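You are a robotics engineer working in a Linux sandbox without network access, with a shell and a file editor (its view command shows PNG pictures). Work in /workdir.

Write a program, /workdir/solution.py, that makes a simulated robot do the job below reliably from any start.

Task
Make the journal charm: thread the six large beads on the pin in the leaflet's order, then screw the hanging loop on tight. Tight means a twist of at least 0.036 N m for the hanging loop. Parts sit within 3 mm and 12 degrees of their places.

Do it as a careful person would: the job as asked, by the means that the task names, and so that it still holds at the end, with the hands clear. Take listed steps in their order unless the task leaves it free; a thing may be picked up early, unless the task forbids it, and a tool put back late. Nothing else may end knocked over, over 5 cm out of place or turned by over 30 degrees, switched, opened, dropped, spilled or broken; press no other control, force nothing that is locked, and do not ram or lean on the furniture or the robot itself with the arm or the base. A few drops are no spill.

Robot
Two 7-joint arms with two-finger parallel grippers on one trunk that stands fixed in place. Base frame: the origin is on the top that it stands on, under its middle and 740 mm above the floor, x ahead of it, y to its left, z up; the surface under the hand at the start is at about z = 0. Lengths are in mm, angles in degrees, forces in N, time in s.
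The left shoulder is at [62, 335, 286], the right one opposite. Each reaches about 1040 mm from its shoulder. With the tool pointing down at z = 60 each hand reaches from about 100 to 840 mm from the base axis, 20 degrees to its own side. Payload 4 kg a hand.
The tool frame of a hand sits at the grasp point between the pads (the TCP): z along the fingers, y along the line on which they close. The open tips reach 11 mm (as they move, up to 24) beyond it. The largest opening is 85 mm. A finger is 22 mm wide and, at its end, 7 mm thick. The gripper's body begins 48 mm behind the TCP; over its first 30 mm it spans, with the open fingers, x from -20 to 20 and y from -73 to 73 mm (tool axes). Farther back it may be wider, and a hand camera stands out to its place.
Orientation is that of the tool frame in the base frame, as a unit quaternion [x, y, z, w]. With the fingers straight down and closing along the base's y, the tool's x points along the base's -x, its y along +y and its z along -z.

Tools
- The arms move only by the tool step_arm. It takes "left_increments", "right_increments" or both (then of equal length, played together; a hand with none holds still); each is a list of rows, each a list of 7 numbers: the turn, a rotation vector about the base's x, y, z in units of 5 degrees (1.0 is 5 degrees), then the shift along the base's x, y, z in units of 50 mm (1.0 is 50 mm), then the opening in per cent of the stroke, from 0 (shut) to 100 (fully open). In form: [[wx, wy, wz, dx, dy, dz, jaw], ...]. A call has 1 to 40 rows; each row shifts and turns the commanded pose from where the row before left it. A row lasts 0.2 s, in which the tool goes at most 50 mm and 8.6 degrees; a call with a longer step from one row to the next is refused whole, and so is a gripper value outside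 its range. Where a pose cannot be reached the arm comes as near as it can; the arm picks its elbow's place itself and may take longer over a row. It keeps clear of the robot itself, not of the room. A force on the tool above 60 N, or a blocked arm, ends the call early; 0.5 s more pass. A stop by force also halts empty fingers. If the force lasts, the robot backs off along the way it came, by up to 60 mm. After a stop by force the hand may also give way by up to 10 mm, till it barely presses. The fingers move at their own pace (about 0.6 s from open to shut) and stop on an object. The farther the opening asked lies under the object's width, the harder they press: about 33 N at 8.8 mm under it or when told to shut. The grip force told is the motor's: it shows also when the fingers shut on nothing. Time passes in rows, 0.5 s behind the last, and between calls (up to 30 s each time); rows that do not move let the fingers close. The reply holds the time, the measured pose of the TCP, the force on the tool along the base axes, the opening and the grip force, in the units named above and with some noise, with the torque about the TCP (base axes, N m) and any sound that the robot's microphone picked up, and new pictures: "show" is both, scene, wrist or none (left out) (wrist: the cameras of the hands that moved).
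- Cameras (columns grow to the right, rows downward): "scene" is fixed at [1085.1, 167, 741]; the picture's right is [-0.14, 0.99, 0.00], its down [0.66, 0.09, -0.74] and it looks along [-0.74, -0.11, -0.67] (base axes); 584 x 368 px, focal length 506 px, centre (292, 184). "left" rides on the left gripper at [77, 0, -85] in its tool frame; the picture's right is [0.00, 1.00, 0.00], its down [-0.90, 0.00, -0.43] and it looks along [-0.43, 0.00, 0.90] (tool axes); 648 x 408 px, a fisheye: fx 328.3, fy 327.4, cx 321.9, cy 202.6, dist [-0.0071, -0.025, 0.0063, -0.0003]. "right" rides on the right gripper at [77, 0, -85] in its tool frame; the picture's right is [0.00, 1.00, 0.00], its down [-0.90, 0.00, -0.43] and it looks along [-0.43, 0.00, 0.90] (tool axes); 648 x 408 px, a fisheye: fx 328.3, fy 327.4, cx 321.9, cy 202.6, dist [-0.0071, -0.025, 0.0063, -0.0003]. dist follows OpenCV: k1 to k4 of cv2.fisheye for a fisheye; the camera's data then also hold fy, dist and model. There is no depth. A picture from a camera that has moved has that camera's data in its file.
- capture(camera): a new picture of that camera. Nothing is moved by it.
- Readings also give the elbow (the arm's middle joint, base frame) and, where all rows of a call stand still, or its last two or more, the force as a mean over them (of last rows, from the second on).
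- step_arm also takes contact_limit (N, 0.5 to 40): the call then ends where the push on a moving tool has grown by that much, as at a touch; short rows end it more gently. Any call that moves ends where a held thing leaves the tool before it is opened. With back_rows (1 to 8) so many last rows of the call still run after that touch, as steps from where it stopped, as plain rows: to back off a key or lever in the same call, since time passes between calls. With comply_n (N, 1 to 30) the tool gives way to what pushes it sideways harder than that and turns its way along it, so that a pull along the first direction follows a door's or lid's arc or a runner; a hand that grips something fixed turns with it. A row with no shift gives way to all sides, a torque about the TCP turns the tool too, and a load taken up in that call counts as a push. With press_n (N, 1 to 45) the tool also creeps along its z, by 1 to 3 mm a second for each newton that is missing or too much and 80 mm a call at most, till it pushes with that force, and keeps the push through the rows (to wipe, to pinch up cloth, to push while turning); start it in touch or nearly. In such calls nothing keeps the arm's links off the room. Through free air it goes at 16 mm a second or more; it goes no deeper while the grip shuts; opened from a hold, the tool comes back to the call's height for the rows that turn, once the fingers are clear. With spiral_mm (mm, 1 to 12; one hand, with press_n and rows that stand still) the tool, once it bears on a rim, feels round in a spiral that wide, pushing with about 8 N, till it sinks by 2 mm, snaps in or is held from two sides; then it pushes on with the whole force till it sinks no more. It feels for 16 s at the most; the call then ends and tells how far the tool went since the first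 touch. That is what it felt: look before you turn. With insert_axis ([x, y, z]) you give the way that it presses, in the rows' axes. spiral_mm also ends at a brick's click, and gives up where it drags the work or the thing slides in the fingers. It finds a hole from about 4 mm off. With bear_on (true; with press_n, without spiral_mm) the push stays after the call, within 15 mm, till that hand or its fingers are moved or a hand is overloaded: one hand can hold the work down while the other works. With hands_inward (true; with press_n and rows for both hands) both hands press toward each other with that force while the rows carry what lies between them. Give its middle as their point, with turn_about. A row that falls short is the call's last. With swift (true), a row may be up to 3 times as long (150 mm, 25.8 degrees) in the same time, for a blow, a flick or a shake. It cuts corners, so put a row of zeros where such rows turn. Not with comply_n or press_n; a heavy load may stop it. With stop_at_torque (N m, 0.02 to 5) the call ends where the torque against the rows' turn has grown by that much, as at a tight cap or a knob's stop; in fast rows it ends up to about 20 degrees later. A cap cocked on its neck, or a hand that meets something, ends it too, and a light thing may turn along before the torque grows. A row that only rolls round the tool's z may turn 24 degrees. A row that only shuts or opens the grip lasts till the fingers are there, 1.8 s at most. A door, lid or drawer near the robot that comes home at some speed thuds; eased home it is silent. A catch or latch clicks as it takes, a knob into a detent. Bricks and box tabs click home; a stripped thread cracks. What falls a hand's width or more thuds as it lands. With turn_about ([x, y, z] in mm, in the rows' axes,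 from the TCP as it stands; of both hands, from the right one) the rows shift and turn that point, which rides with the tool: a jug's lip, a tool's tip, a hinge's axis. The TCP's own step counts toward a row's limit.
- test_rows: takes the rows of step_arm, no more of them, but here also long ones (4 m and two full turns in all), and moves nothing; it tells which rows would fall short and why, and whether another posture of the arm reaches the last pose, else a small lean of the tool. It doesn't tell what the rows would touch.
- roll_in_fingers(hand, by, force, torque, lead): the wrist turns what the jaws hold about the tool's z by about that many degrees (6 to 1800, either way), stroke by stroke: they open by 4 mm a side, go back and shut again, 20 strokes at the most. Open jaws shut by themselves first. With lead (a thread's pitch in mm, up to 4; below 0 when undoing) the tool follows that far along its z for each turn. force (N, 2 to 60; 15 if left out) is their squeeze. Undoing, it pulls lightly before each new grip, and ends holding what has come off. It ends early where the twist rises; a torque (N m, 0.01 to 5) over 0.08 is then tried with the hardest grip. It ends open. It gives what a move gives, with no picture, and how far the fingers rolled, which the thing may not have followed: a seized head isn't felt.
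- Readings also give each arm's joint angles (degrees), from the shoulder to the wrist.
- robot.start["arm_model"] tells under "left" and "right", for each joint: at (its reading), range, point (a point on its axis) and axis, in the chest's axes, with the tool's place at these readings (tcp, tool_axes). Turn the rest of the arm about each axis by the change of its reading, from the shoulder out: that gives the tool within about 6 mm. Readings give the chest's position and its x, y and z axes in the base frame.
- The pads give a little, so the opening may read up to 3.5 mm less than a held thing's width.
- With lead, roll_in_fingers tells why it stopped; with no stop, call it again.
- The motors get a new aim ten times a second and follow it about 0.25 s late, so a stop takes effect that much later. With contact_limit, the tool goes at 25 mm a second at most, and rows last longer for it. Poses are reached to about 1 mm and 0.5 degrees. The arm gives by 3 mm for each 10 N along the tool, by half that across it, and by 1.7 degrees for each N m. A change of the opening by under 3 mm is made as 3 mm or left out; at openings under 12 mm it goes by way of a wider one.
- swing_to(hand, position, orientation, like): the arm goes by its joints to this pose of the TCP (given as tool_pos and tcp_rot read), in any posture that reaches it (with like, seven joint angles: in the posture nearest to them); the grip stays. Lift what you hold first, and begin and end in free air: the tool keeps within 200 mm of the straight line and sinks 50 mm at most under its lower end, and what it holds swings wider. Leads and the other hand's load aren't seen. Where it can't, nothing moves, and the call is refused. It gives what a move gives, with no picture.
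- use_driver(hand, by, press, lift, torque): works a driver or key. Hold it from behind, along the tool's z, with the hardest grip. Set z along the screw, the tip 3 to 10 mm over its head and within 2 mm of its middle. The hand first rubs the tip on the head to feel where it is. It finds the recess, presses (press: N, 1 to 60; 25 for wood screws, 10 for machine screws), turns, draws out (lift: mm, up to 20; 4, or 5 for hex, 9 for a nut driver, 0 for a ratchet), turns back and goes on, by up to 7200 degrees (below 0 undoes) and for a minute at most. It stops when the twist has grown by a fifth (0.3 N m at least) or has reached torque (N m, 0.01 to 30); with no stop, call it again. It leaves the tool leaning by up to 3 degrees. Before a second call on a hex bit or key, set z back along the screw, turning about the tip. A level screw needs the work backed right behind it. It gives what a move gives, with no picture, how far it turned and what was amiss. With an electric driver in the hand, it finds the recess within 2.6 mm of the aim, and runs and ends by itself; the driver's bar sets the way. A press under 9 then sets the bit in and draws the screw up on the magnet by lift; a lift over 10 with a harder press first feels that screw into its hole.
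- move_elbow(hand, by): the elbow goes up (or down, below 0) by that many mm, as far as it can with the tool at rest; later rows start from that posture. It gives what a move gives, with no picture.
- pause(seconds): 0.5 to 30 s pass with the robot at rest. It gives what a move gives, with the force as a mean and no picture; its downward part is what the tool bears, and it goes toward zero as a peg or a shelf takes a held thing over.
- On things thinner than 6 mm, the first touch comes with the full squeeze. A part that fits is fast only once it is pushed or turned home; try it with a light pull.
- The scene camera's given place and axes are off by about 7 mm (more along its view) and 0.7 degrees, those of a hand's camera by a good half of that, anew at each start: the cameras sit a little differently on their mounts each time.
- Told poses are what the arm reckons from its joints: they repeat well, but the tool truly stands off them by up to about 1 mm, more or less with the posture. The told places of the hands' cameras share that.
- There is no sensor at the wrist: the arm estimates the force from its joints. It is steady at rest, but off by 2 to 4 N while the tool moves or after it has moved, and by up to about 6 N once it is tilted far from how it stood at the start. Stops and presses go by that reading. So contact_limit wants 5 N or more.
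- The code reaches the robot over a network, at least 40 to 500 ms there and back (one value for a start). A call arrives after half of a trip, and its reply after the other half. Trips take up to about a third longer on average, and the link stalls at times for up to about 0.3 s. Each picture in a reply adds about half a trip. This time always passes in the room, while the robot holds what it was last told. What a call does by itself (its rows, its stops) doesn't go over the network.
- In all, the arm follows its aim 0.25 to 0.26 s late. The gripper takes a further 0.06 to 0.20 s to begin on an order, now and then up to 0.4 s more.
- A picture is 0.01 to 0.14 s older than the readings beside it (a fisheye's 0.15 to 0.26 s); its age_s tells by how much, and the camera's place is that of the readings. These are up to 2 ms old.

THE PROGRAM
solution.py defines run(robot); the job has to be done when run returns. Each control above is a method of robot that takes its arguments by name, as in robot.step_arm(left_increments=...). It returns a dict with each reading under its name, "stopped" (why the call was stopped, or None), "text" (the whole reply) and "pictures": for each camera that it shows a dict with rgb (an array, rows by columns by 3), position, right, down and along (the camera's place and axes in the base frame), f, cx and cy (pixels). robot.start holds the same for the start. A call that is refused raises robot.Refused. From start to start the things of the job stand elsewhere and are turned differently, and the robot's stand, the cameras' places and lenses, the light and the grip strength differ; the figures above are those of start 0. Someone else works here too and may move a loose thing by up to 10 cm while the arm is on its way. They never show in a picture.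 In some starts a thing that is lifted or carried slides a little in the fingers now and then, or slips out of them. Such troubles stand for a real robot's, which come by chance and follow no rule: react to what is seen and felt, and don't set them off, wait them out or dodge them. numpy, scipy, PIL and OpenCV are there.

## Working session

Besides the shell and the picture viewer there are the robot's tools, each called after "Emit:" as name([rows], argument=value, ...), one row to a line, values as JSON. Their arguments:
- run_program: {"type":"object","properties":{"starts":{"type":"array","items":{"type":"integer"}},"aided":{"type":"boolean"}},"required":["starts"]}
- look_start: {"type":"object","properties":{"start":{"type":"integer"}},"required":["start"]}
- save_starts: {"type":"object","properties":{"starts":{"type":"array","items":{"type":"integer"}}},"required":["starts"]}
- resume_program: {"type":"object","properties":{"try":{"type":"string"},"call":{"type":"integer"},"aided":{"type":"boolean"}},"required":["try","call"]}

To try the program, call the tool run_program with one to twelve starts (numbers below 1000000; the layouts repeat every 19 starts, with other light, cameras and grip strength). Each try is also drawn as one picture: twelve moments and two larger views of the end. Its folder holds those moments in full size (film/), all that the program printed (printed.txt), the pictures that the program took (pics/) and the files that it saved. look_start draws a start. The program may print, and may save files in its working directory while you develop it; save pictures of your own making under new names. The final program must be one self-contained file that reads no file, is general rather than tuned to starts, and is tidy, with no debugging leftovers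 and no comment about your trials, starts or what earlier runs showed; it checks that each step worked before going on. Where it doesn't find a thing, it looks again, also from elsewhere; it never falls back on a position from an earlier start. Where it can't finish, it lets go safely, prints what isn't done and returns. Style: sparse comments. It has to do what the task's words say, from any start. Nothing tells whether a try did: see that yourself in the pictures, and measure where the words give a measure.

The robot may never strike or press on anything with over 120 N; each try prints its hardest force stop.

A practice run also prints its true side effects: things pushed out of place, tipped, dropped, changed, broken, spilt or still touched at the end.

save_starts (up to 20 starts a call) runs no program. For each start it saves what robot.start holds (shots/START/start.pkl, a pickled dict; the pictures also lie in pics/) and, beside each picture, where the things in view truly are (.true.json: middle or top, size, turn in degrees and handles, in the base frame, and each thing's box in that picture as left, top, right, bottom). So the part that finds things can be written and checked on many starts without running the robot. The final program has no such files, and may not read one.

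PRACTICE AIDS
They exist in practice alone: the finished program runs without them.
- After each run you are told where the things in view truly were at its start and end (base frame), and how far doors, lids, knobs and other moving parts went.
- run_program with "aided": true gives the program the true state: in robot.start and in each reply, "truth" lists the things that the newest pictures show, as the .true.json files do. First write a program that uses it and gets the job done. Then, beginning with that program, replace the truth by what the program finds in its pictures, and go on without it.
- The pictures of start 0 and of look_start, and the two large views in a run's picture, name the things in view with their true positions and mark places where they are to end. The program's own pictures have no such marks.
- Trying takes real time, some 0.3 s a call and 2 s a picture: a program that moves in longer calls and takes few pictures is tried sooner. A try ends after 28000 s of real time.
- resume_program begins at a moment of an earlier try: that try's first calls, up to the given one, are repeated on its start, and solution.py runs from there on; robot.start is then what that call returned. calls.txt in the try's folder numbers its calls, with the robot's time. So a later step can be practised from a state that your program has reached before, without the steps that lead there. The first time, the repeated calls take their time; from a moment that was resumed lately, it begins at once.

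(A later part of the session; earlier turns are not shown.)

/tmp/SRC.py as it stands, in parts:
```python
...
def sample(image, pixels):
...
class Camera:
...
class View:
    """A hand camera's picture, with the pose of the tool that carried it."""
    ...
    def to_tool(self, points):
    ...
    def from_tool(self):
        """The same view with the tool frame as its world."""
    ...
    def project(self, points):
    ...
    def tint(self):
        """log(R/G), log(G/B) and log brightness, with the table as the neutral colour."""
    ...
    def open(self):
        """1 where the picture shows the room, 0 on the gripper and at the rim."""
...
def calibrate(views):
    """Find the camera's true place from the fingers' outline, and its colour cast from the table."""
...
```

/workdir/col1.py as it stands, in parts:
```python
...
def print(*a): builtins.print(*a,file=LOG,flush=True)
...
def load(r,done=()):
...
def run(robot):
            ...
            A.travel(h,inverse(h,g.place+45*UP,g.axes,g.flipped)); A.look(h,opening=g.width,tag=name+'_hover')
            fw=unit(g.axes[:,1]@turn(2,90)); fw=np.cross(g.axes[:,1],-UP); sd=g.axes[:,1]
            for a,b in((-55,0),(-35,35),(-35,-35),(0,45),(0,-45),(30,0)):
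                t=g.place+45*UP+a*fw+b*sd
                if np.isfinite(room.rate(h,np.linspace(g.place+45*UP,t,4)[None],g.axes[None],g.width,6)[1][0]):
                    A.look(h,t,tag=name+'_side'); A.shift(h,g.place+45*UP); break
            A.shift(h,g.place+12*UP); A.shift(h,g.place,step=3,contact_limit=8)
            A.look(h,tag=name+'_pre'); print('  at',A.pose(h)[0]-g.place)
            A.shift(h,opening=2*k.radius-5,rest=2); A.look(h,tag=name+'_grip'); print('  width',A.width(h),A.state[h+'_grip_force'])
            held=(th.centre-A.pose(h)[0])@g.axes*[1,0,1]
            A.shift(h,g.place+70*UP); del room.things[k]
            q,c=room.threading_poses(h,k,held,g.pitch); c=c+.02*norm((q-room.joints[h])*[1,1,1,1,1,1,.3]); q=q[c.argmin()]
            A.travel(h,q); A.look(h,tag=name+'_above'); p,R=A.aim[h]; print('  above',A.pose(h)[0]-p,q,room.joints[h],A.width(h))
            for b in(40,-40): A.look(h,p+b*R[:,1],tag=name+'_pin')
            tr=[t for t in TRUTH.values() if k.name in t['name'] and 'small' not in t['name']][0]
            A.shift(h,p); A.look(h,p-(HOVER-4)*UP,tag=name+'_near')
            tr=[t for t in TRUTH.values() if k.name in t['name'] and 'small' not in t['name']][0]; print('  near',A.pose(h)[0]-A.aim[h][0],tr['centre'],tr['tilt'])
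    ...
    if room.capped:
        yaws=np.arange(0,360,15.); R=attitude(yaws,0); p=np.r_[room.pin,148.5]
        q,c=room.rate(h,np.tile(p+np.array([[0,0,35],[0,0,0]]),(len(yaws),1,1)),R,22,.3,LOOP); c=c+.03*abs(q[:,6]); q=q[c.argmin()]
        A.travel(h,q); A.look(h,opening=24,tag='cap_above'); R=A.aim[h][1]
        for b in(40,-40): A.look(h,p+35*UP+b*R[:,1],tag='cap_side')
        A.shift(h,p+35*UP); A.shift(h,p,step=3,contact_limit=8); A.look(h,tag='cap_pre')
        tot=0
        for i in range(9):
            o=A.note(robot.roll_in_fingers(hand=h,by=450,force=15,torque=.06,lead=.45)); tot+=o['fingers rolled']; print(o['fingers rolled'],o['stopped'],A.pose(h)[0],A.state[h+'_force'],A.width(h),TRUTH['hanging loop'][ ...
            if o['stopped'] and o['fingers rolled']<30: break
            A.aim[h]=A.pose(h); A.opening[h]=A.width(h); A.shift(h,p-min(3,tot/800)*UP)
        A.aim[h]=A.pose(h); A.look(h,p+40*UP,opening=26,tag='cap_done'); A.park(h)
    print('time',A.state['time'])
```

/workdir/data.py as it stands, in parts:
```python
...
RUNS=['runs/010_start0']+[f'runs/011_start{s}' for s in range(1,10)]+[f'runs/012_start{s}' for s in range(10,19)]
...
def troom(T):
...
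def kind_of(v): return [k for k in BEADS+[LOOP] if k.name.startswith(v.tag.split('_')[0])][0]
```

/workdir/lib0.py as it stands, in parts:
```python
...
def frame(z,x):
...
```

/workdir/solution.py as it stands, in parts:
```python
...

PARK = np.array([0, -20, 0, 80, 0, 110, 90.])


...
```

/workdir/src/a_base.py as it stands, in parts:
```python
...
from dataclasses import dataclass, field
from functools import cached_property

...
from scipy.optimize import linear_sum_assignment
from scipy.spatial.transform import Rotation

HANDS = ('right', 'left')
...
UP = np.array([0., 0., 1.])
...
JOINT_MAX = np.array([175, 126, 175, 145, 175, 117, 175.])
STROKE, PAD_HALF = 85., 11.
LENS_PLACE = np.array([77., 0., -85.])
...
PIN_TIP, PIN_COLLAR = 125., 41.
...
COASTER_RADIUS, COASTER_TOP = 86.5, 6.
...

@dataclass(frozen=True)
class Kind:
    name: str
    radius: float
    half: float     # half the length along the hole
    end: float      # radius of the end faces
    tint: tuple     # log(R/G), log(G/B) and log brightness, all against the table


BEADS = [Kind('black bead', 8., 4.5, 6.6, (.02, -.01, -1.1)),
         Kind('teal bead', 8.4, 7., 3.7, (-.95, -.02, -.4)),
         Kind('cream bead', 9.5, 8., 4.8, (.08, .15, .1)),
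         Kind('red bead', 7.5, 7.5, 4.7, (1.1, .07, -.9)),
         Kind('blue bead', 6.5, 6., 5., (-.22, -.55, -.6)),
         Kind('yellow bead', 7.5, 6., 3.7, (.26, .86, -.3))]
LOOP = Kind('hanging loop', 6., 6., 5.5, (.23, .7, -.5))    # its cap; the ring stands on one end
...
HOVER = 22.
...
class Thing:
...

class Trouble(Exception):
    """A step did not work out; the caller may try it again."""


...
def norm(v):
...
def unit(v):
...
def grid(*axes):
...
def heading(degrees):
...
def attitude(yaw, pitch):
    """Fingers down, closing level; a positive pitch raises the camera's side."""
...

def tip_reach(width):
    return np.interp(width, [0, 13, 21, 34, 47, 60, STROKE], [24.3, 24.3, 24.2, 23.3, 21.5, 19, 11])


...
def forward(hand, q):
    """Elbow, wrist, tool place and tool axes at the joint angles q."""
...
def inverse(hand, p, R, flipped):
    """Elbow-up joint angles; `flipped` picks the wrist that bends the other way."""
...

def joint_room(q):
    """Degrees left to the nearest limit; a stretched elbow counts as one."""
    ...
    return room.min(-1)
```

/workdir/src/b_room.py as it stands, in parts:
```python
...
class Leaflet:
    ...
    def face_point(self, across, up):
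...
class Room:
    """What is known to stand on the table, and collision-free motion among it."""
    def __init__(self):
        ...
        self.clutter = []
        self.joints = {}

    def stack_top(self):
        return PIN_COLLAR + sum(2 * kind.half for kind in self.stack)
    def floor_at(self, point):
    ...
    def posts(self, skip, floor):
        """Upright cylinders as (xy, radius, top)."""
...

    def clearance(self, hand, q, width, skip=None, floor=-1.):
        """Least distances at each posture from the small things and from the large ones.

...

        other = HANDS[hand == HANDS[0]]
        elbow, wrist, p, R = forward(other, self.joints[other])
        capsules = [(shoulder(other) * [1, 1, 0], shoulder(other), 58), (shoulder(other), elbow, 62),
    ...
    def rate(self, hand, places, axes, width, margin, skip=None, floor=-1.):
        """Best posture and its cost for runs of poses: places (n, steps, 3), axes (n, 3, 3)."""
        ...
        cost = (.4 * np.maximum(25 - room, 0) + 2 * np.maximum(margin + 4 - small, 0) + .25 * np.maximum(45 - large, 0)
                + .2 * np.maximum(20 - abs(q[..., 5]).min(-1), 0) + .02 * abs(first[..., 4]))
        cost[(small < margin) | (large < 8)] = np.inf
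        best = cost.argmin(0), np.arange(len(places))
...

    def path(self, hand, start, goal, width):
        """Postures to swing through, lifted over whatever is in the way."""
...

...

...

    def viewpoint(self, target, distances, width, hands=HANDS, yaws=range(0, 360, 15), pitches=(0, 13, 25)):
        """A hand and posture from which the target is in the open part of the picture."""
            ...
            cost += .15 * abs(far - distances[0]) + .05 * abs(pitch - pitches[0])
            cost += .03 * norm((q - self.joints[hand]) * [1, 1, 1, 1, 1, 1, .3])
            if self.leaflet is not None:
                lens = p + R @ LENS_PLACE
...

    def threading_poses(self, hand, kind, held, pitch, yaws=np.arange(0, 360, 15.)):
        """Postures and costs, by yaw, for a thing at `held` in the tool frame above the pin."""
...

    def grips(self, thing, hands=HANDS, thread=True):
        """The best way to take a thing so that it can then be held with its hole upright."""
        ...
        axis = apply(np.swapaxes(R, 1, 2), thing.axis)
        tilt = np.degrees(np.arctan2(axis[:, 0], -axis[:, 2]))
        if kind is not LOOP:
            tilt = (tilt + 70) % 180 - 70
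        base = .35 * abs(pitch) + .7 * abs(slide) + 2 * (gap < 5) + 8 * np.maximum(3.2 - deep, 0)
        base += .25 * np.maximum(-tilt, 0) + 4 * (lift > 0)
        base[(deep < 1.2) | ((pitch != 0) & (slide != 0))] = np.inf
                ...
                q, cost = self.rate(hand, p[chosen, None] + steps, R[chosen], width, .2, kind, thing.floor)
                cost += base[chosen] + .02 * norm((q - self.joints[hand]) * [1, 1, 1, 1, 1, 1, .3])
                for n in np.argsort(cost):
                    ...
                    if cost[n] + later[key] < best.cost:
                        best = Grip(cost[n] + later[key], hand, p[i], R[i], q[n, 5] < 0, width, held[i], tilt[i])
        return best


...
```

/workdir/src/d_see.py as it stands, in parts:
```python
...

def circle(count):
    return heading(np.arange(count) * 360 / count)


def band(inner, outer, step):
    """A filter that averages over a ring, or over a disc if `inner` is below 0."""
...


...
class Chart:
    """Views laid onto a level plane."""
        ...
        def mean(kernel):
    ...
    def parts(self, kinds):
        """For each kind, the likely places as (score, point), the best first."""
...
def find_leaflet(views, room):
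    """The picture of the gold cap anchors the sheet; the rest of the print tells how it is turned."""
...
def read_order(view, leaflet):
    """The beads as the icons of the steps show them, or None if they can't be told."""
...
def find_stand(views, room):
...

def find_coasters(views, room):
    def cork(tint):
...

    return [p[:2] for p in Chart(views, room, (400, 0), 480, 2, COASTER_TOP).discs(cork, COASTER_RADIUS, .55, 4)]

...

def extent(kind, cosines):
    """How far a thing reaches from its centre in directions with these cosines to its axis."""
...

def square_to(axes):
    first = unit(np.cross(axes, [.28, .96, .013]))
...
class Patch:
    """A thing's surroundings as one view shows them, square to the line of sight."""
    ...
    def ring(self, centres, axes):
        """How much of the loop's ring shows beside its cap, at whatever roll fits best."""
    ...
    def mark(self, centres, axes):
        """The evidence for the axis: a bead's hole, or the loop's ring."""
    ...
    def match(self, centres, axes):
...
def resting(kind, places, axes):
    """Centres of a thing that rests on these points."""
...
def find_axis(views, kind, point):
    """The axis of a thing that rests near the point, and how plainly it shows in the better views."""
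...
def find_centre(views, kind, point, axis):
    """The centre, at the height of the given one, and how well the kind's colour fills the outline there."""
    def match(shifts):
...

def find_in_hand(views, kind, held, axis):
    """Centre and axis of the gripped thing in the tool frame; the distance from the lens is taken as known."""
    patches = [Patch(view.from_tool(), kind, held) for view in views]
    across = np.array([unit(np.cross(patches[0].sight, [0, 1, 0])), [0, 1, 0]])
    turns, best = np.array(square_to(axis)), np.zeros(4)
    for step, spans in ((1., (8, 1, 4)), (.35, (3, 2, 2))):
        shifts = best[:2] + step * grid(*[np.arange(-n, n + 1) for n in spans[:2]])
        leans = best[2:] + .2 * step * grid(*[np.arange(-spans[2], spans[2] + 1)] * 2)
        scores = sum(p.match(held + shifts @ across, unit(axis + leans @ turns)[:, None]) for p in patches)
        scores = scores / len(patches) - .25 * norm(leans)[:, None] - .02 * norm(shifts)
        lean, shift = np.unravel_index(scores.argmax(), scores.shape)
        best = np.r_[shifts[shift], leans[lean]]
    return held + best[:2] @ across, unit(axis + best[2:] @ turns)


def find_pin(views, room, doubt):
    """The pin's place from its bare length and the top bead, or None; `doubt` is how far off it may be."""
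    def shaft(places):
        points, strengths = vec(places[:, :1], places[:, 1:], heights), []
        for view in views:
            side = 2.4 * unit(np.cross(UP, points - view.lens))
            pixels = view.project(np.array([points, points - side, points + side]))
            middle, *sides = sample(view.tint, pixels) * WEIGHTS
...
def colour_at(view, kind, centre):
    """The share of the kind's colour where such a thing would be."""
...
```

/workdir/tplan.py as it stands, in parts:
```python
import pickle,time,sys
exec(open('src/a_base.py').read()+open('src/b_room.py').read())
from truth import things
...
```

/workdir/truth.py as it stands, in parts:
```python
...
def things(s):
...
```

```bash
cd /workdir && python - <<'E'
s=open('src/a_base.py').read()
s=s.replace("from scipy.spatial.transform","from scipy.sparse.csgraph import dijkstra\nfrom scipy.spatial.transform")
s=s.replace("STROKE, PAD_HALF","PARK = np.array([0, -20, 0, 80, 0, 110, 90.])\nSTROKE, PAD_HALF")
s=s.replace('''def joint_room(q):''','''def joint_distance(a, b):
    return norm((a - b) * [1, 1, 1, 1, 1, 1, .3])


def joint_room(q):''')
s=s.replace('''def tip_reach''','''def upright_pitch(axis):
    """The tool's pitch that stands an axis, given in the tool frame, upright."""
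    return np.degrees(np.arctan2(axis[..., 0], -axis[..., 2]))


def angle_between(a, b):
    return np.degrees(np.arccos(min(1., abs(a @ b))))


def circle(count):
    return heading(np.arange(count) * 360 / count)


def extent(kind, cosines):
    """How far a thing reaches from its centre in directions with these cosines to its axis."""
    h = np.linspace(0, 1, 5)
    r = np.sqrt(kind.radius ** 2 - (kind.radius ** 2 - kind.end ** 2) * h ** 2)
    c = np.linspace(0, 1, 65)[:, None]
    return np.interp(abs(cosines), c[:, 0], (c * h * kind.half + np.sqrt(1 - c ** 2) * r).max(1))


def tip_reach''')
s=s.replace('''class Trouble''','''@dataclass
class Grip:
    cost: float
    hand: str = None
    place: np.ndarray = None
    axes: np.ndarray = None
    flipped: bool = False
    width: float = 0.
    held: np.ndarray = None     # the thing's centre in the tool frame
    axis: np.ndarray = None     # the end that is to be on top, in the tool frame


class Trouble''')
open('src/a_base.py','w').write(s)

s=open('src/d_see.py').read()
a=s.index('def circle('); b=s.index('def band('); s=s[:a]+s[b:]
a=s.index('def extent('); b=s.index('def square_to('); s=s[:a]+s[b:]
open('src/d_see.py','w').write(s)

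s=open('src/b_room.py').read()
s=s[:s.index('\n\n@dataclass\nclass Grip')]+'\n\n'
s=s.replace("def clearance(self, hand, q, width, skip=None, floor=-1.):","def clearance(self, hand, q, width, skip=None, floor=-1., other_joints=PARK):")
s=s.replace("forward(other, self.joints[other])","forward(other, other_joints)")
s=s.replace("+ .02 * abs(first[..., 4]))","+ .02 * abs(first[..., 4])\n                + .025 * joint_distance(first, self.joints[hand]))")
a=s.index("    def path("); b=s.index("    def viewpoint(")
s=s[:a]+'''    def path(self, hand, goal, width):
        """Postures to swing through, over or round whatever is in the way."""
        def gaps(q):
            return self.clearance(hand, q, width, other_joints=self.joints[HANDS[hand == HANDS[0]]]).min(0)

        def lifted(q):
            _, _, p, R = forward(hand, q)
            ways = inverse(hand, p + np.array([40, 90, 150, 230, 320])[:, None] * UP, R, q[5] < 0)
            return ways[joint_room(ways) > 2]

        def free(a, b):
            q = np.linspace(a, b, int(abs(b - a).max() / 1.2) + 2)
            near_ends = (gaps(ends) - 1 + .8 * joint_distance(q[:, None], ends)).min(1)
            return (gaps(q) >= np.minimum(margin, near_ends)).all()

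        ends = np.array([self.joints[hand], goal])
        high = [(ends[:, 0].mean(), q2, 0, 90 - q2, 0, 90, ends[:, 6].mean()) for q2 in (15, -10)]
        plain = np.vstack([ends, lifted(ends[0]), lifted(goal), high])
        a, b = self.dice.choice(plain, (2, 300))
        more = a + self.dice.random((300, 1)) * (b - a) + self.dice.normal(0, (20, 15, 0, 15, 40, 30, 30), (300, 7))
        for margin, count in ((25, 0), (10, 0), (10, 300)):
            nodes = np.vstack([plain, more[(joint_room(more) > 5) & (gaps(more) > 25)]]) if count else plain
            lengths, checked = 15 + joint_distance(nodes[:, None], nodes) ** 1.1, set()
            for _ in range(400):
                following = dijkstra(lengths, indices=1, return_predecessors=True)[1]
                if following[0] < 0:
                    break
                legs = [(0, following[0])]
                while legs[-1][1] != 1:
                    legs.append((legs[-1][1], following[legs[-1][1]]))
                blocked = next((leg for leg in legs if leg not in checked and not free(*nodes[list(leg)])), None)
                if blocked is None:
                    return [q for i, j in legs for q in np.linspace(
                        nodes[i], nodes[j], int(abs(nodes[j] - nodes[i])[:6].max() / 50) + 2)[1:]]
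                checked.update(legs[:legs.index(blocked)])
                lengths[blocked] = lengths[blocked[::-1]] = np.inf
        raise Trouble('no free way for the %s arm' % hand)

'''+s[b:]
s=s.replace("        self.joints = {}\n","        self.joints = {}\n        self.dice = np.random.default_rng(0)\n")
s=s.replace("            cost += .03 * norm((q - self.joints[hand]) * [1, 1, 1, 1, 1, 1, .3])\n","")
s=s.replace("cost += base[chosen] + .02 * norm((q - self.joints[hand]) * [1, 1, 1, 1, 1, 1, .3])","cost += base[chosen]")
s=s.replace('''        tilt = np.degrees(np.arctan2(axis[:, 0], -axis[:, 2]))
        if kind is not LOOP:
            tilt = (tilt + 70) % 180 - 70
''','''        if kind is not LOOP:
            axis[abs(upright_pitch(axis) - 20) > 90] *= -1
        tilt = upright_pitch(axis) * thread
''')
s=s.replace("width, held[i], tilt[i])","width, held[i], axis[i])")
s=s.replace('''    def grips(''','''    def resting_place(self, hand, grip, floor):
        """A posture above a clear spot of the table, where the gripped thing can be set down as it was taken."""
        spots = grid(np.arange(175, 626, 25), np.arange(-275, 276, 25), [0])
        clear = np.min([norm(spots[:, :2] - xy) - radius for xy, radius, _ in self.posts(None, 0)], 0)
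        clear = np.minimum(clear, self.leaflet.distance(spots) / 2)
        bother = .4 * np.maximum(55 - clear, 0) + .04 * norm(spots[:, :2] - self.pin)
        chosen = np.argsort(bother)[:16]
        i, yaw = grid(chosen, np.arange(0, 360, 30)).T
        R = attitude(yaw, upright_pitch(grip.axes[2]))
        p = spots[i] + (grip.place[2] - floor) * UP
        q, cost = self.rate(hand, p[:, None] + np.array([60, 30, 0])[:, None] * UP, R, grip.width, .2, floor=0.)
        if not np.isfinite(cost).any():
            raise Trouble('no clear spot on the table')
        return q[(cost + bother[i]).argmin()]

    def grips(''')
open('src/b_room.py','w').write(s)
E
cat > src/e_arms.py <<'E'


# ---------------------------------------------------------------- motion

class Arms:
    def __init__(self, robot, room):
        self.robot, self.room = robot, room
        self.state = {}
        self.note(robot.start)
        self.aim = {hand: self.pose(hand) for hand in HANDS}
        self.opening = {hand: min(self.width(hand), STROKE) for hand in HANDS}
        self.cameras = {hand: Camera() for hand in HANDS}

    def note(self, reply):
        self.state.update(reply)
        self.room.joints = {hand: np.array(self.state[hand + '_joint angles'], float) for hand in HANDS}
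        return reply

    def call(self, control, **arguments):
        try:
            return self.note(getattr(self.robot, control)(**arguments))
        except self.robot.Refused as refusal:
            raise Trouble(str(refusal))

    def pose(self, hand):
        return (np.array(self.state[hand + '_tool_pos'], float),
                Rotation.from_quat(self.state[hand + '_tcp_rot']).as_matrix())

    def width(self, hand):
        return self.state[hand + '_gripper_width']

    def shift(self, hand, to=None, opening=None, step=25., rest=0, **options):
        """A straight move without a turn; returns why it was stopped, or None."""
        start, R = self.aim[hand]
        to = start if to is None else np.asarray(to, float)
        if opening is not None:
            self.opening[hand] = float(np.clip(opening, 0, STROKE))
        jaw = min(100., 100 * self.opening[hand] / STROKE)
        count = min(int(np.ceil(norm(to - start) / step)), 40 - rest)
        rows = [[0, 0, 0, *map(float, (to - start) / count / 50), jaw] for _ in range(count)]
        rows += [[0, 0, 0, 0, 0, 0, jaw]] * max(rest, 1 - count)
        stopped = self.call('step_arm', **{hand + '_increments': rows}, **options)['stopped']
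        self.aim[hand] = (self.pose(hand)[0] if stopped else to, R)
        return stopped

    def look(self, hand, to=None, opening=None):
        stopped = self.shift(hand, to, opening, rest=2, show='wrist')
        if stopped:
            raise Trouble(stopped)
        pictures = self.state.get('pictures') or self.call('capture', camera=hand)['pictures']
        return View(pictures[hand], self.pose(hand)[0], self.width(hand), self.cameras[hand])

    def rise(self, hand, height):
        place = self.aim[hand][0]
        if place[2] < height:
            self.shift(hand, np.r_[place[:2], height])

    def swing(self, hand, q, splits=2):
        _, _, p, R = forward(hand, q)
        try:
            stopped = self.call('swing_to', hand=hand, position=p.tolist(), like=q.tolist(),
                                orientation=Rotation.from_matrix(R).as_quat().tolist())['stopped']
        except Trouble:
            if not splits:
                raise
            self.swing(hand, (self.room.joints[hand] + q) / 2, splits - 1)
            return self.swing(hand, q, splits - 1)
        self.aim[hand] = (p, R)
        if stopped or norm(self.pose(hand)[0] - p) > 8:
            self.aim[hand] = self.pose(hand)
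            raise Trouble(stopped or 'the %s arm fell short' % hand)

    def move(self, hand, goal):
        for q in self.room.path(hand, goal, self.width(hand)):
            self.swing(hand, q)

    def park(self, hand):
        if abs(self.room.joints[hand] - PARK).max() > 3:
            self.move(hand, PARK)

    def travel(self, hand, goal):
        """Swing to a posture, with the other arm out of the way."""
        self.park(HANDS[hand == HANDS[0]])
        self.move(hand, goal)

    def can_reach(self, hand, to):
        """Whether a straight move there keeps clear of everything."""
        start, R = self.aim[hand]
        q = inverse(hand, np.linspace(start, to, 6), R, self.room.joints[hand][5] < 0)
        smooth = abs(np.diff(q, axis=0)).max() < 20 and joint_room(q).min() > 3
        return smooth and self.room.clearance(hand, q, self.width(hand))[:, 1:].min() > 6


E
cat > src/f_job.py <<'E'
# ---------------------------------------------------------------- the job

SURVEY = {'right': ((300, -110, 0), (330, -60, 180), (580, -20, 180)),
          'left': ((300, 170, 0), (330, 150, 180), (580, 130, 180))}
SECOND_SURVEY = {'right': ((250, -150, 270), (520, -120, 270), (420, -50, 90)),
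                 'left': ((250, 150, 90), (520, 150, 90), (420, 50, 270))}
PROBES = np.array([(0, 0), (1.6, 0), (-1.6, 0), (0, 1.6), (0, -1.6), (3.2, 0), (-3.2, 0)])
LOOKING_WIDTH = 34.
CAP_GRIP_HEIGHT = 148.5
TWIST, THREAD_PITCH = .06, .45


class Job:
    def __init__(self, robot):
        self.room = Room()
        self.arms = Arms(robot, self.room)
        self.order = None
        self.hand = HANDS[0]
        self.load = None        # the thing in the fingers, and its grip
        self.doubted = []       # (kind, place) that did not bear a close look
        self.pin_fixes = []
        self.tight = False

    def loose(self):
        return [kind for kind in BEADS if kind not in self.room.stack] + [LOOP] * (not self.room.capped)

    def retry(self, count, step, *arguments):
        for attempt in range(count):
            try:
                return step(*arguments)
            except Trouble as trouble:
                print('  %s' % trouble)
                if attempt == count - 1:
                    raise
                self.recover()

    def recover(self):
        """Leave the hand empty and above the work."""
        place = self.arms.aim[self.hand][0]
        if place[2] < 70:
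            self.arms.rise(self.hand, 80)
        elif self.room.pin is not None and norm(place[:2] - self.room.pin) < 35:
            self.arms.rise(self.hand, PIN_TIP + 55)
        if self.load and self.holding():
            self.retry_put_down()
        self.load = None

    # ------------------------------------------------------------ looking

    def view(self, target, distances, **choices):
        self.hand, q = self.room.viewpoint(target, distances, LOOKING_WIDTH, **choices)
        if abs(self.arms.opening[self.hand] - LOOKING_WIDTH) > 10:
            self.arms.shift(self.hand, opening=LOOKING_WIDTH)
        self.arms.travel(self.hand, q)
        return self.arms.look(self.hand)

    def sweep(self, stations):
        views = {hand: [] for hand in HANDS}
        for self.hand in HANDS:
            for x, y, yaw in stations[self.hand]:
                R = attitude(yaw, 25)
                self.arms.travel(self.hand, inverse(self.hand, np.array([x, y, 450]) - R @ LENS_PLACE, R, False))
                views[self.hand].append(self.arms.look(self.hand, opening=STROKE))
        return views

    def survey(self):
        room = self.room
        room.leaflet = room.pin = None
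        for hand in HANDS:
            self.arms.rise(hand, 400)
        self.arms.park(HANDS[0])
        by_hand = self.sweep(SURVEY)
        for hand in HANDS:
            calibrate(by_hand[hand])
        views = sum(by_hand.values(), [])
        for again in (True, False):
            room.leaflet = find_leaflet(views, room)
            room.pin = find_stand(views, room)
            if room.leaflet is not None and room.pin is not None:
                room.coasters = find_coasters(views, room, (400, 0), 480)
                return self.notice(views, (400, 0), 440, 2)
            room.leaflet = room.pin = None
            if again:
                views += sum(self.sweep(SECOND_SURVEY).values(), [])
        raise Trouble('the leaflet or the stand was not found')

    def read_leaflet(self):
        leaflet = self.room.leaflet
        for aside, distance in ((0, 430), (20, 400), (-20, 400)):
            view = self.view(leaflet.face_point(*np.array([0., 160.])), (distance, distance + 50),
                             yaws=leaflet.facing + 180 + aside + np.array([0, 10, -10, 20, -20]), pitches=(-25, -15))
            self.order = read_order(view, leaflet)
            if self.order:
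                return print('order: ' + ', '.join(kind.name for kind in self.order))
        raise Trouble('the leaflet could not be read')

    def views_around(self, target, distances, enough):
        views, first = [], self.room.dice.uniform(0, 360)
        for yaw in first + np.array([0, 90, 180, 270]):
            try:
                views.append(self.view(target, distances, yaws=yaw + np.arange(-30, 31, 10), pitches=(-30, -15, 0)))
            except Trouble as trouble:
                print('  %s' % trouble)
            if len(views) == enough:
                break
        if not views:
            raise Trouble('no view from the side')
        return views

    def locate_pin(self):
        place, fit = find_pin(self.views_around(np.r_[self.room.pin, 90], (200, 240), 3), self.room, 6)
        if fit < .6:
            raise Trouble('the pin was not seen on its stand')
        self.room.pin = place

    def notice(self, views, middle, reach, step, wanted=None):
        """Bring the things and the clutter up to date; only the wanted or a lost thing may turn up elsewhere."""
        def near(point, places, distance=14):
            return any(norm(point[:2] - place[:2]) < distance for place in places)

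        room = self.room
        found = Chart(views, room, middle, reach, step, 9).parts(self.loose())
        last = room.things.pop(wanted, None)
        for kind, candidates in found.items():
            if kind in room.things:
                continue
            taken = [thing.centre for thing in room.things.values()] + [p for k, p in self.doubted if k is kind]
            fitting = [(score + .2 * (kind is wanted and last is not None and near(point, [last.centre])), point)
                       for score, point in candidates
                       if not near(point, taken) and score > (.5 if near(point, room.clutter) else .33)]
            if fitting:
                point = max(fitting, key=lambda f: f[0])[1]
                floor = room.floor_at(point)
                room.things[kind] = Thing(kind, np.r_[point[:2], floor + kind.half], floor=floor)
        known = [thing.centre for thing in room.things.values()]
        room.clutter = [point for point in room.clutter if not near(point, known, 10)]
        for kind, candidates in found.items():
            for score, point in candidates:
                if score > (.2 if abs(kind.tint[0]) > .5 else .5) and not near(point, known + room.clutter):
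                    room.clutter.append(np.r_[point[:2], room.floor_at(point) + 6])

    def look_for(self, kind, target, distances):
        room = self.room
        view = self.view(target, distances)
        for coaster in find_coasters([view], room, target, 240):
            room.coasters = [c for c in room.coasters if norm(c - coaster) > 140] + [coaster]
        self.notice([view], target, distances[0] * .7, distances[0] / 190, kind)
        return view

    def find(self, kind):
        """A near view of the thing, wherever it now is."""
        room = self.room
        start = room.things[kind].centre if kind in room.things else self.arms.aim[self.hand][0] * [1, 1, 0]
        stations = grid((150, 400, 650), (-200, 20, 240), (0,))
        stations = stations[room.leaflet.distance(stations) > 30]
        for station in [None, start, *stations[np.argsort(norm(stations - start))]]:
            if station is not None:
                try:
                    self.look_for(kind, station, (380, 430, 330))
                except Trouble as trouble:
                    print('  %s' % trouble)
            for _ in range(3):
                if kind not in room.things:
                    break
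                target = room.things[kind].centre
                view = self.look_for(kind, target, (220, 260, 300))
                if kind in room.things and norm(room.things[kind].centre - target) < 25:
                    return view
        self.doubted = []
        raise Trouble('the %s was not found' % kind.name)

    def inspect(self, kind, closely):
        """Find the thing and measure how it lies."""
        room = self.room
        views = [self.find(kind)]
        thing = room.things[kind]
        ground = np.r_[thing.centre[:2], thing.floor]
        axis, plainness = find_axis(views, kind, ground)
        if closely or plainness < .5 or (kind is not LOOP and axis[2] < 1):
            views += self.views_around(thing.centre, (170, 200), 4)
            axis, plainness = find_axis(views, kind, ground)
        centre, filled, _ = find_centre(views, kind, resting(kind, ground, axis), axis)
        if filled < .3:
            self.doubted.append((kind, ground))
            for other in [k for k in room.things if k is kind or norm(np.subtract(k.tint, kind.tint)) < .4]:
                room.clutter.append(room.things.pop(other).centre)
            raise Trouble('that was not the %s' % kind.name)
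        room.things[kind] = Thing(kind, centre, axis, thing.floor)
        return room.things[kind]

    # ------------------------------------------------------------ handling

    def holding(self):
        thing, _ = self.load
        return self.arms.width(self.hand) > self.arms.opening[self.hand] + .7 \
            and self.arms.state[self.hand + '_grip_force'] > 4

    def check_hold(self):
        if not self.holding():
            raise Trouble('the %s is not in the fingers' % self.load[0].kind.name)

    def measure_from_above(self, thing, grip):
        """The thing as the gripping hand sees it; next to a coaster's edge a second view tells what it lies on."""
        arms, room, kind = self.arms, self.room, thing.kind
        views, above = [arms.look(grip.hand, opening=grip.width)], arms.aim[grip.hand][0]
        floors = {room.floor_at(thing.centre + offset) for offset in 5 * circle(8)} | {thing.floor}
        if len(floors) > 1:
            aside = [to for to in above + 55 * circle(8) if arms.can_reach(grip.hand, to)]
            if aside:
                views.append(arms.look(grip.hand, min(aside, key=lambda to: to @ grip.axes[:, 0])))
                arms.shift(grip.hand, above)
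        fits = {floor: find_centre(views, kind, thing.centre + (floor - thing.floor) * UP, thing.axis)
                for floor in floors}
        floor = max(fits, key=lambda f: fits[f][2] + .1 * (f == thing.floor))
        centre, filled, _ = fits[floor]
        if filled < .25:
            raise Trouble('the %s has moved' % kind.name)
        return Thing(kind, centre, thing.axis, floor)

    def pick(self, thing, grip, thread):
        arms, room, kind = self.arms, self.room, thing.kind
        hand = self.hand = grip.hand
        if arms.opening[hand] != grip.width:
            arms.shift(hand, opening=grip.width)
        for last in (False, True):
            arms.travel(hand, inverse(hand, grip.place + 45 * UP, grip.axes, grip.flipped))
            before, thing = thing, self.measure_from_above(thing, grip)
            room.things[kind] = thing
            grip.place = grip.place + thing.centre - before.centre
            if thing.floor == before.floor and norm(thing.centre - before.centre) < 2.5:
                break
            grip = room.grips(thing, (hand,), thread)
            if last or grip.hand is None:
                raise Trouble('the %s is not where it was' % kind.name)
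        arms.shift(hand, grip.place + 14 * UP)
        if arms.shift(hand, grip.place, step=3, contact_limit=8) and arms.aim[hand][0][2] > grip.place[2] + 2:
            raise Trouble('the fingers met something beside the %s' % kind.name)
        view = arms.look(hand)
        centre, filled, _ = find_centre([view], kind, thing.centre, thing.axis)
        if filled < .3 or norm(centre - thing.centre) > 2.5:
            centre = thing.centre
        grip.held = view.to_tool((centre + thing.centre) / 2) * [1, 0, 1]
        arms.shift(hand, opening=2 * min(extent(kind, grip.axis[1]), kind.radius) - 5, rest=2)
        self.load = thing, grip
        if not self.holding():
            arms.shift(hand, opening=grip.width)
            self.load = None
            raise Trouble('the %s was missed' % kind.name)
        del room.things[kind]
        arms.shift(hand, grip.place + 70 * UP, step=12)
        self.check_hold()

    def put_down(self):
        arms, room, hand = self.arms, self.room, self.hand
        thing, grip = self.load
        arms.travel(hand, room.resting_place(hand, grip, thing.floor))
        above, R = arms.aim[hand]
        arms.shift(hand, above - 45 * UP)
        arms.shift(hand, above - 59.7 * UP, step=2, contact_limit=7)
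        centre = arms.pose(hand)[0] + R @ grip.held
        arms.shift(hand, opening=grip.width, rest=2)
        self.load = None
        room.things[thing.kind] = Thing(thing.kind, centre)
        arms.shift(hand, above)

    def retry_put_down(self):
        for _ in range(3):
            try:
                return self.put_down()
            except Trouble as trouble:
                print('  %s' % trouble)
                if not self.load or not self.holding():
                    return
        raise Trouble('the %s could not be set down' % self.load[0].kind.name)

    def go_over_pin(self):
        thing, grip = self.load
        postures, costs = self.room.threading_poses(self.hand, thing.kind, grip.held, upright_pitch(grip.axis))
        for i in np.argsort(costs)[:min(4, np.isfinite(costs).sum())]:
            try:
                return self.arms.travel(self.hand, postures[i])
            except Trouble as trouble:
                print('  %s' % trouble)
                self.check_hold()
        raise Trouble('no way to hold the %s over the pin' % thing.kind.name)

    def side_steps(self):
        """Places to the left and right from which the pin shows past the fingers."""
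        above, R = self.arms.aim[self.hand]
        back = -55 * max(R[2, 0], 0) * R[:, 2] * [1, 1, 0]
        for sign in (1, -1):
            choices = [above + back + sign * aside * R[:, 1] for aside in (40, 28)]
            yield next((to for to in choices if self.arms.can_reach(self.hand, to)), None)

    def take_aim(self):
        """The pin's place as this posture sees it; the grip is corrected for any slide."""
        arms, room, hand = self.arms, self.room, self.hand
        thing, grip = self.load
        above = arms.aim[hand][0]
        views = [arms.look(hand, to) for to in list(self.side_steps()) if to is not None]
        views.append(arms.look(hand, above))
        self.check_hold()
        pin, fit = find_pin(views, room, 1.2)
        if fit < .6 or norm(pin - room.pin) > 4:
            pin = room.pin
        elif abs(upright_pitch(grip.axis)) < 35:
            self.pin_fixes.append(pin)
            room.pin = np.mean(self.pin_fixes, 0)
        grip.held, grip.axis = find_in_hand(views[-1:], thing.kind, grip.held, grip.axis)
        return pin

    def insert(self, pin):
        """Feel for the hole; on success the pin is in it, and the place of first entry is returned."""
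        arms, hand = self.arms, self.hand
        thing, grip = self.load
        kind, R = thing.kind, arms.aim[hand][1]
        entry = np.r_[pin, PIN_TIP] - R @ (grip.held - kind.half * grip.axis)
        depth, enough = (4.5, 2.) if kind is LOOP else (2 * kind.half + 4, 5.)
        for place in entry + PROBES @ [np.cross(UP, R[:, 1]), R[:, 1]]:
            arms.shift(hand, place + 5 * UP, step=4, contact_limit=8)
            arms.shift(hand, place - depth * UP, step=1, contact_limit=6)
            self.check_hold()
            if place[2] - arms.pose(hand)[0][2] > enough:
                return place
            arms.shift(hand, place + 5 * UP)
        arms.shift(hand, entry + HOVER * UP)

    def release_on_pin(self, entry):
        """Guide a bead down as far as the hand has room, and let go."""
        arms, room, hand = self.arms, self.room, self.hand
        kind, (place, R) = self.load[0].kind, arms.aim[hand]
        width = 2 * kind.radius + 8
        depths = np.arange(entry[2] - place[2] + 2, PIN_TIP - room.stack_top() - 3, 2.)
        if kind is not LOOP and len(depths) and depths[0] > 2 * kind.half + 5:
            q = inverse(hand, entry - depths[:, None] * UP, R, room.joints[hand][5] < 0)
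            small, large = room.clearance(hand, q, width, kind)
            depths = depths[np.cumprod((small > 2) & (large > 8) & (joint_room(q) > 3)) > 0]
            if len(depths):
                arms.shift(hand, entry - depths[-1] * UP, step=4, contact_limit=8)
        arms.shift(hand, opening=width, rest=2)
        self.load = None
        arms.shift(hand, entry + (HOVER + 20 * (kind is LOOP)) * UP)

    def on_pin(self, kind):
        """Whether the thing sits on top of the stack; if the hand can't tell from where it is, it looks again."""
        centre = np.r_[self.room.pin, self.room.stack_top() + kind.half + 3 * (kind is LOOP)]
        if shows(self.arms.look(self.hand), kind, centre):
            return True
        return any(shows(view, kind, centre) for view in self.views_around(centre, (190, 230), 2))

    def mount(self, kind):
        room = self.room
        self.attempts += 1
        thing = self.inspect(kind, self.attempts > 2)
        grip = room.grips(thing)
        if grip.cost > 30 and self.attempts < 5:
            handier = room.grips(thing, thread=False)
            if handier.cost + 15 < grip.cost:
                self.pick(thing, handier, False)
                self.retry_put_down()
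                thing = self.inspect(kind, False)
                grip = room.grips(thing)
        if grip.hand is None:
            raise Trouble('no way to take the %s' % kind.name)
        self.pick(thing, grip, True)
        for _ in range(3):
            self.go_over_pin()
            pin = self.take_aim()
            lean = self.arms.aim[self.hand][1] @ self.load[1].axis
            if abs(self.load[1].axis[1]) > .35:
                raise Trouble('the %s sits askew in the fingers' % kind.name)
            entry = self.insert(pin) if angle_between(lean, UP) < 22 else None
            if entry is not None:
                break
        else:
            raise Trouble('the hole of the %s was not found' % kind.name)
        self.release_on_pin(entry)
        room.capped = kind is LOOP
        if not self.on_pin(kind):
            room.capped = False
            raise Trouble('the %s is not on the pin' % kind.name)
        if kind is not LOOP:
            room.stack.append(kind)
        print('%s is on the pin' % kind.name)

    def tighten(self):
        arms, room = self.arms, self.room
        if not room.capped:
            self.mount(LOOP)
        place, yaws = np.r_[room.pin, CAP_GRIP_HEIGHT], np.arange(0, 360, 15.)
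        places = np.tile([place + 35 * UP, place], (len(yaws), 1, 1))
        plans = [(cost + .03 * abs(q[6]), hand, q) for hand in HANDS
                 for q, cost in zip(*room.rate(hand, places, attitude(yaws, 0), 24, .3, LOOP))]
        cost, self.hand, q = min(plans, key=lambda plan: plan[0])
        if not np.isfinite(cost):
            raise Trouble('no way to reach the loop from above')
        hand = self.hand
        arms.travel(hand, q)
        arms.shift(hand, opening=24)
        if arms.shift(hand, place, step=3, contact_limit=8):
            raise Trouble('the fingers met the loop')
        total = 0
        for _ in range(10):
            reply = arms.call('roll_in_fingers', hand=hand, by=450, force=15, torque=TWIST, lead=THREAD_PITCH)
            arms.aim[hand], arms.opening[hand] = arms.pose(hand), arms.width(hand)
            rolled, stopped = reply['fingers rolled'], reply['stopped'] or ''
            total += rolled
            self.tight = 'twist' in stopped and rolled < 30
            if self.tight or 'nothing' in stopped:
                break
            arms.shift(hand, place - min(3, total / 800) * UP)
        arms.shift(hand, opening=26)
        arms.shift(hand, place + 40 * UP)
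        room.capped = self.on_pin(LOOP)
        self.tight &= room.capped
        if not self.tight:
            raise Trouble('the loop is not tight')
        print('hanging loop is tight')

    def work(self):
        self.retry(2, self.survey)
        self.retry(2, self.read_leaflet)
        self.retry(3, self.locate_pin)
        for kind in self.order + [LOOP]:
            self.attempts = 0
            self.retry(10, self.mount, kind)
        self.retry(4, self.tighten)

    def finish(self):
        for step in (self.recover, *[partial(self.arms.park, hand) for hand in HANDS]):
            try:
                step()
            except Trouble as trouble:
                print('  %s' % trouble)


def run(robot):
    job = Job(robot)
    try:
        job.work()
    except Trouble as trouble:
        left = ['thread the ' + kind.name for kind in job.order or BEADS if kind not in job.room.stack]
        print('stopped: %s. Not done: %s' % (trouble, ', '.join(left + ['screw the hanging loop on tight'])))
    job.finish()
E
sed -i 's/from functools import cached_property/from functools import cached_property, partial/' src/a_base.py
python - <<'E'
s=open('/workdir/src/d_see.py').read()
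s=s.replace("def find_coasters(views, room):","def find_coasters(views, room, middle, reach):")
s=s.replace("Chart(views, room, (400, 0), 480, 2, COASTER_TOP)","Chart(views, room, middle, reach, 2, COASTER_TOP)")
a=s.index("def find_in_hand("); b=s.index("def find_pin(")
s=s[:a]+'''def find_in_hand(views, kind, held, axis):
    """Centre and axis of the gripped thing in the tool frame.

    A slide along the line of sight can't be seen; one along the thing's axis is taken as the likeliest."""
    patches = [Patch(view.from_tool(), kind, held) for view in views]
    seen, level = unit(np.cross(patches[0].sight, [0, 1, 0])), unit(axis * [1, 0, 1])
    slide = seen + 4 * (seen @ level) * level
    across = np.array([slide / (slide @ seen), [0, 1, 0]])
    turns, best = np.array(square_to(axis)), np.zeros(4)
    for step, spans in ((1., (8, 1, 4)), (.35, (3, 2, 2))):
        shifts = best[:2] + step * grid(*[np.arange(-n, n + 1) for n in spans[:2]])
        leans = best[2:] + .2 * step * grid(*[np.arange(-spans[2], spans[2] + 1)] * 2)
        scores = sum(p.match(held + shifts @ across, unit(axis + leans @ turns)[:, None]) for p in patches)
        scores = scores / len(patches) - .8 * norm(leans)[:, None] - .05 * norm(shifts)
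        lean, shift = np.unravel_index(scores.argmax(), scores.shape)
        best = np.r_[shifts[shift], leans[lean]]
    centre, leaning = held + best[0] * across[0], unit(axis + best[2:] @ turns)
    plain = np.mean([patch.mark(centre + best[1] * across[1], leaning) for patch in patches]) > .5
    return centre, leaning if plain and angle_between(leaning, axis) > 9 else axis


'''+s[b:]
s+='''

def shows(view, kind, centre):
    """Whether the thing is to be seen upright at about this place."""
    if kind is not LOOP:
        return colour_at(view, kind, centre) > .45
    return colour_at(view, kind, centre + 5 * UP) > .5
'''
open('/workdir/src/d_see.py','w').write(s)
E
cat > tcap.py <<'E'
from data import *
for i in range(19):
    out=[]
    for tag in('yellow_done','hanging_done','cap_above','cap_side','cap_done'):
        V=views(RUNS[i],tag)
        if not V: continue
        v=V[-1]; c=np.r_[troom(v.truth).pin,128]
        p=Patch(v,LOOP,c); o=grid(np.arange(-1.5,1.6,.5),np.arange(-1.5,1.6,.5),np.arange(-4,2.1,1)); m=p.match(c+o,UP); j=m.argmax()
        out.append('%s %.2f %.2f r%.2f z%.0f'%(tag[:8],colour_at(v,LOOP,c+7*UP),m[j],p.ring(c+o[j],UP),o[j,2]))
    print(i,' | '.join(out))
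print('coasters')
for i in range(19):
    e=[]
    for v in views(RUNS[i],'wide'):
        r=troom(v.truth); t=r.things.get(kind_of(v))
        if t: e+=[round(float(min(norm(c-d) for d in r.coasters)),1) for c in find_coasters([v],r,t.centre,240)]
    print(i,e)
print('decoys')
for i in range(19):
    e=[]
    for v in views(RUNS[i],'wide')[:3]:
        r=troom(v.truth)
        for t in v.truth.values():
            if 'small' in t['name']:
                c=np.array(t['centre']); k=BEADS[3] if 'red' in t['name'] else BEADS[1]
                if norm(c-v.lens)>270 or sample(v.open,v.project(c)[None])[0]<1: continue
                P=Chart([v],r,c,40,1.2,9).parts([k])[k]
                if not P: continue
                g=np.r_[P[0][1][:2],6]; ax,pl=find_axis([v],k,g); _,f,_=find_centre([v],k,resting(k,g,ax),ax); e.append('%s %.2f %.2f %.2f'%(k.name[:3],P[0][0],pl,f))
    print(i,e)
E
python tcap.py
```

```text
0 yellow_d 0.02 1.21 r0.00 z-4 | hanging_ 0.62 3.10 r0.60 z-3 | cap_abov 0.85 2.36 r0.30 z2 | cap_side 0.86 2.45 r0.30 z0 | cap_done 0.73 2.61 r0.30 z-3
1 yellow_d 0.05 1.22 r-0.07 z-4 | hanging_ 0.89 2.52 r0.20 z0 | cap_abov 0.82 2.74 r0.30 z-1 | cap_side 0.87 2.59 r0.30 z-1 | cap_done 0.69 2.55 r0.30 z-1
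2 yellow_d 0.20 1.64 r0.27 z-4 | hanging_ 0.70 3.19 r0.60 z-1 | cap_abov 0.81 2.72 r0.27 z2 | cap_side 0.78 2.58 r0.28 z-1 | cap_done 0.67 2.45 r0.26 z-2
3 yellow_d 0.07 1.12 r-0.13 z-4 | hanging_ 0.72 3.03 r0.55 z-2 | cap_abov 0.78 2.61 r0.30 z-2 | cap_side 0.75 2.57 r0.28 z-4 | cap_done 0.68 2.43 r0.26 z-2
4 yellow_d 0.03 1.11 r-0.13 z-4 | hanging_ 0.65 3.10 r0.59 z-3 | cap_abov 0.80 2.66 r0.28 z0 | cap_side 0.85 2.32 r0.11 z-1 | cap_done 0.68 2.55 r0.30 z-4
5 yellow_d 0.31 1.68 r0.00 z-4 | hanging_ 0.70 2.73 r0.50 z0 | cap_abov 0.76 2.72 r0.30 z1 | cap_side 0.79 2.58 r0.28 z-1 | cap_done 0.61 2.58 r0.29 z-1
6 yellow_d 0.51 1.96 r0.15 z-3 | hanging_ 0.85 2.49 r0.00 z2 | cap_abov 0.80 2.67 r0.29 z1 | cap_side 0.71 2.60 r0.16 z-1 | cap_done 0.65 2.55 r0.30 z-2
7 yellow_d 0.03 1.15 r-0.07 z-4 | hanging_ 0.82 2.60 r0.59 z1 | cap_abov 0.77 2.80 r0.30 z0 | cap_side 0.73 2.82 r0.30 z0 | cap_done 0.66 2.74 r0.28 z1
8 yellow_d 0.03 1.28 r0.00 z-4
9 yellow_d 0.03 1.34 r-0.13 z-4 | hanging_ 0.67 3.08 r0.58 z-3 | cap_abov 0.82 2.66 r0.27 z-1 | cap_side 0.78 2.71 r0.27 z1 | cap_done 0.76 2.58 r0.29 z-1
10 yellow_d 0.47 1.24 r-0.04 z-4 | hanging_ 0.57 3.07 r0.58 z0 | cap_abov 0.77 2.76 r0.30 z1 | cap_side 0.79 2.87 r0.40 z1 | cap_done 0.73 2.61 r0.30 z-3
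11 yellow_d 0.02 1.13 r-0.13 z-4 | hanging_ 0.84 2.41 r0.00 z2 | cap_abov 0.66 2.59 r0.29 z0 | cap_side 0.66 2.65 r0.29 z-1 | cap_done 0.48 2.30 r0.29 z-3
12 yellow_d 0.18 1.73 r0.23 z-4
13 yellow_d 0.04 1.27 r-0.13 z-4 | hanging_ 0.67 2.93 r0.60 z0 | cap_abov 0.85 2.79 r0.30 z1 | cap_side 0.80 2.84 r0.30 z1 | cap_done 0.82 2.50 r0.27 z0
14 yellow_d 0.22 1.45 r0.50 z-4 | hanging_ 0.52 3.30 r0.90 z-1 | cap_abov 0.78 2.67 r0.30 z0 | cap_side 0.84 2.39 r0.40 z1 | cap_done 0.56 2.57 r0.27 z0
15 yellow_d 0.31 1.71 r0.00 z-4 | hanging_ 0.67 3.09 r0.57 z-2 | cap_abov 0.82 2.66 r0.29 z0 | cap_side 0.83 2.49 r0.13 z1 | cap_done 0.57 2.56 r0.28 z-3
16 yellow_d 0.00 0.55 r0.00 z-4 | hanging_ 0.84 2.62 r0.60 z1 | cap_abov 0.74 2.93 r0.29 z0 | cap_side 0.66 2.98 r0.30 z-1 | cap_done 0.66 2.96 r0.30 z-3
17 yellow_d 0.00 0.94 r-0.26 z-4 | hanging_ 0.63 2.96 r0.49 z-1 | cap_abov 0.75 2.65 r0.30 z1 | cap_side 0.70 2.70 r0.40 z-1 | cap_done 0.62 2.54 r0.30 z-4
18 yellow_d 0.02 1.11 r-0.13 z-4 | hanging_ 0.71 3.13 r0.60 z0 | cap_abov 0.81 2.68 r0.29 z2 | cap_side 0.76 2.76 r0.39 z-1 | cap_done 0.62 2.40 r0.26 z-1
coasters
0 [3.6, 2.2, 4.1, 2.8, 1.0, 2.2, 0.8]
1 [1.0, 1.4, 4.5, 3.6, 4.0, 3.2, 1.4, 2.0]
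2 [2.2, 2.2, 3.0, 3.0, 1.0, 4.1, 1.0]
3 [1.4, 0.0, 2.0, 2.2, 1.4, 2.2, 2.8, 1.4, 2.1]
4 [2.2, 4.5, 3.2, 2.2, 1.4, 1.0, 1.2]
5 [3.0, 3.2, 1.0, 10.0, 2.2, 2.1]
6 [2.0, 2.2, 16.2, 67.3, 5.4, 9.4, 5.4, 1.7]
7 [4.5, 3.6, 4.1, 2.2, 6.1, 1.0, 1.8]
8 [2.2, 4.2, 14.8, 1.0, 3.2, 3.2, 0.0, 4.0, 2.0, 2.3]
9 [3.6, 1.4, 2.8, 2.2, 2.0, 2.2, 0.0, 1.0]
10 [3.2, 2.2, 1.4, 9.2, 4.1, 2.2, 1.0]
11 [4.5, 1.0, 1.4, 3.2, 4.5, 2.0, 3.0, 2.1]
12 [1.4, 5.1, 7.2, 2.2, 1.0, 3.0, 1.0, 2.8]
13 [3.0, 22.4, 5.0, 2.2, 4.5, 3.6, 5.0, 13.0]
14 [3.0, 1.4, 4.1, 1.4, 1.0, 1.4, 3.0, 1.8, 7.9]
15 [1.0, 0.0, 1.4, 1.4, 1.0, 1.5]
16 [7.2, 3.2, 4.2, 3.2, 2.2, 5.0, 2.2, 5.4, 4.4]
17 [3.2, 4.1, 0.0, 2.0, 4.1, 7.0, 2.2, 5.0, 25.3]
18 [3.6, 2.2, 28.7, 4.1, 3.0, 2.0, 6.4, 4.0]
decoys
0 []
1 ['red 0.42 0.58 0.24']
2 ['tea 0.36 0.37 0.20', 'red 0.45 0.45 0.26']
3 ['tea 0.34 0.25 0.27', 'tea 0.35 0.00 0.28', 'red 0.44 0.42 0.24']
4 []
5 ['tea 0.35 0.23 0.20']
6 ['tea 0.39 0.00 0.34', 'tea 0.36 0.31 0.20']
7 ['tea 0.34 0.40 0.18']
8 ['tea 0.37 0.37 0.22', 'tea 0.32 0.00 0.41']
9 ['tea 0.39 0.00 0.34', 'tea 0.36 0.36 0.21']
10 ['red 0.27 0.56 0.15']
11 ['tea 0.27 0.31 0.16', 'tea 0.37 0.29 0.20', 'tea 0.38 0.00 0.25']
12 []
13 ['tea 0.34 0.28 0.18']
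14 ['tea 0.36 0.37 0.21']
15 ['red 0.27 0.54 0.10']
16 ['red 0.56 0.31 0.31']
17 ['tea 0.19 0.23 0.17']
18 ['tea 0.70 0.74 0.81', 'tea 0.38 0.21 0.21']
```

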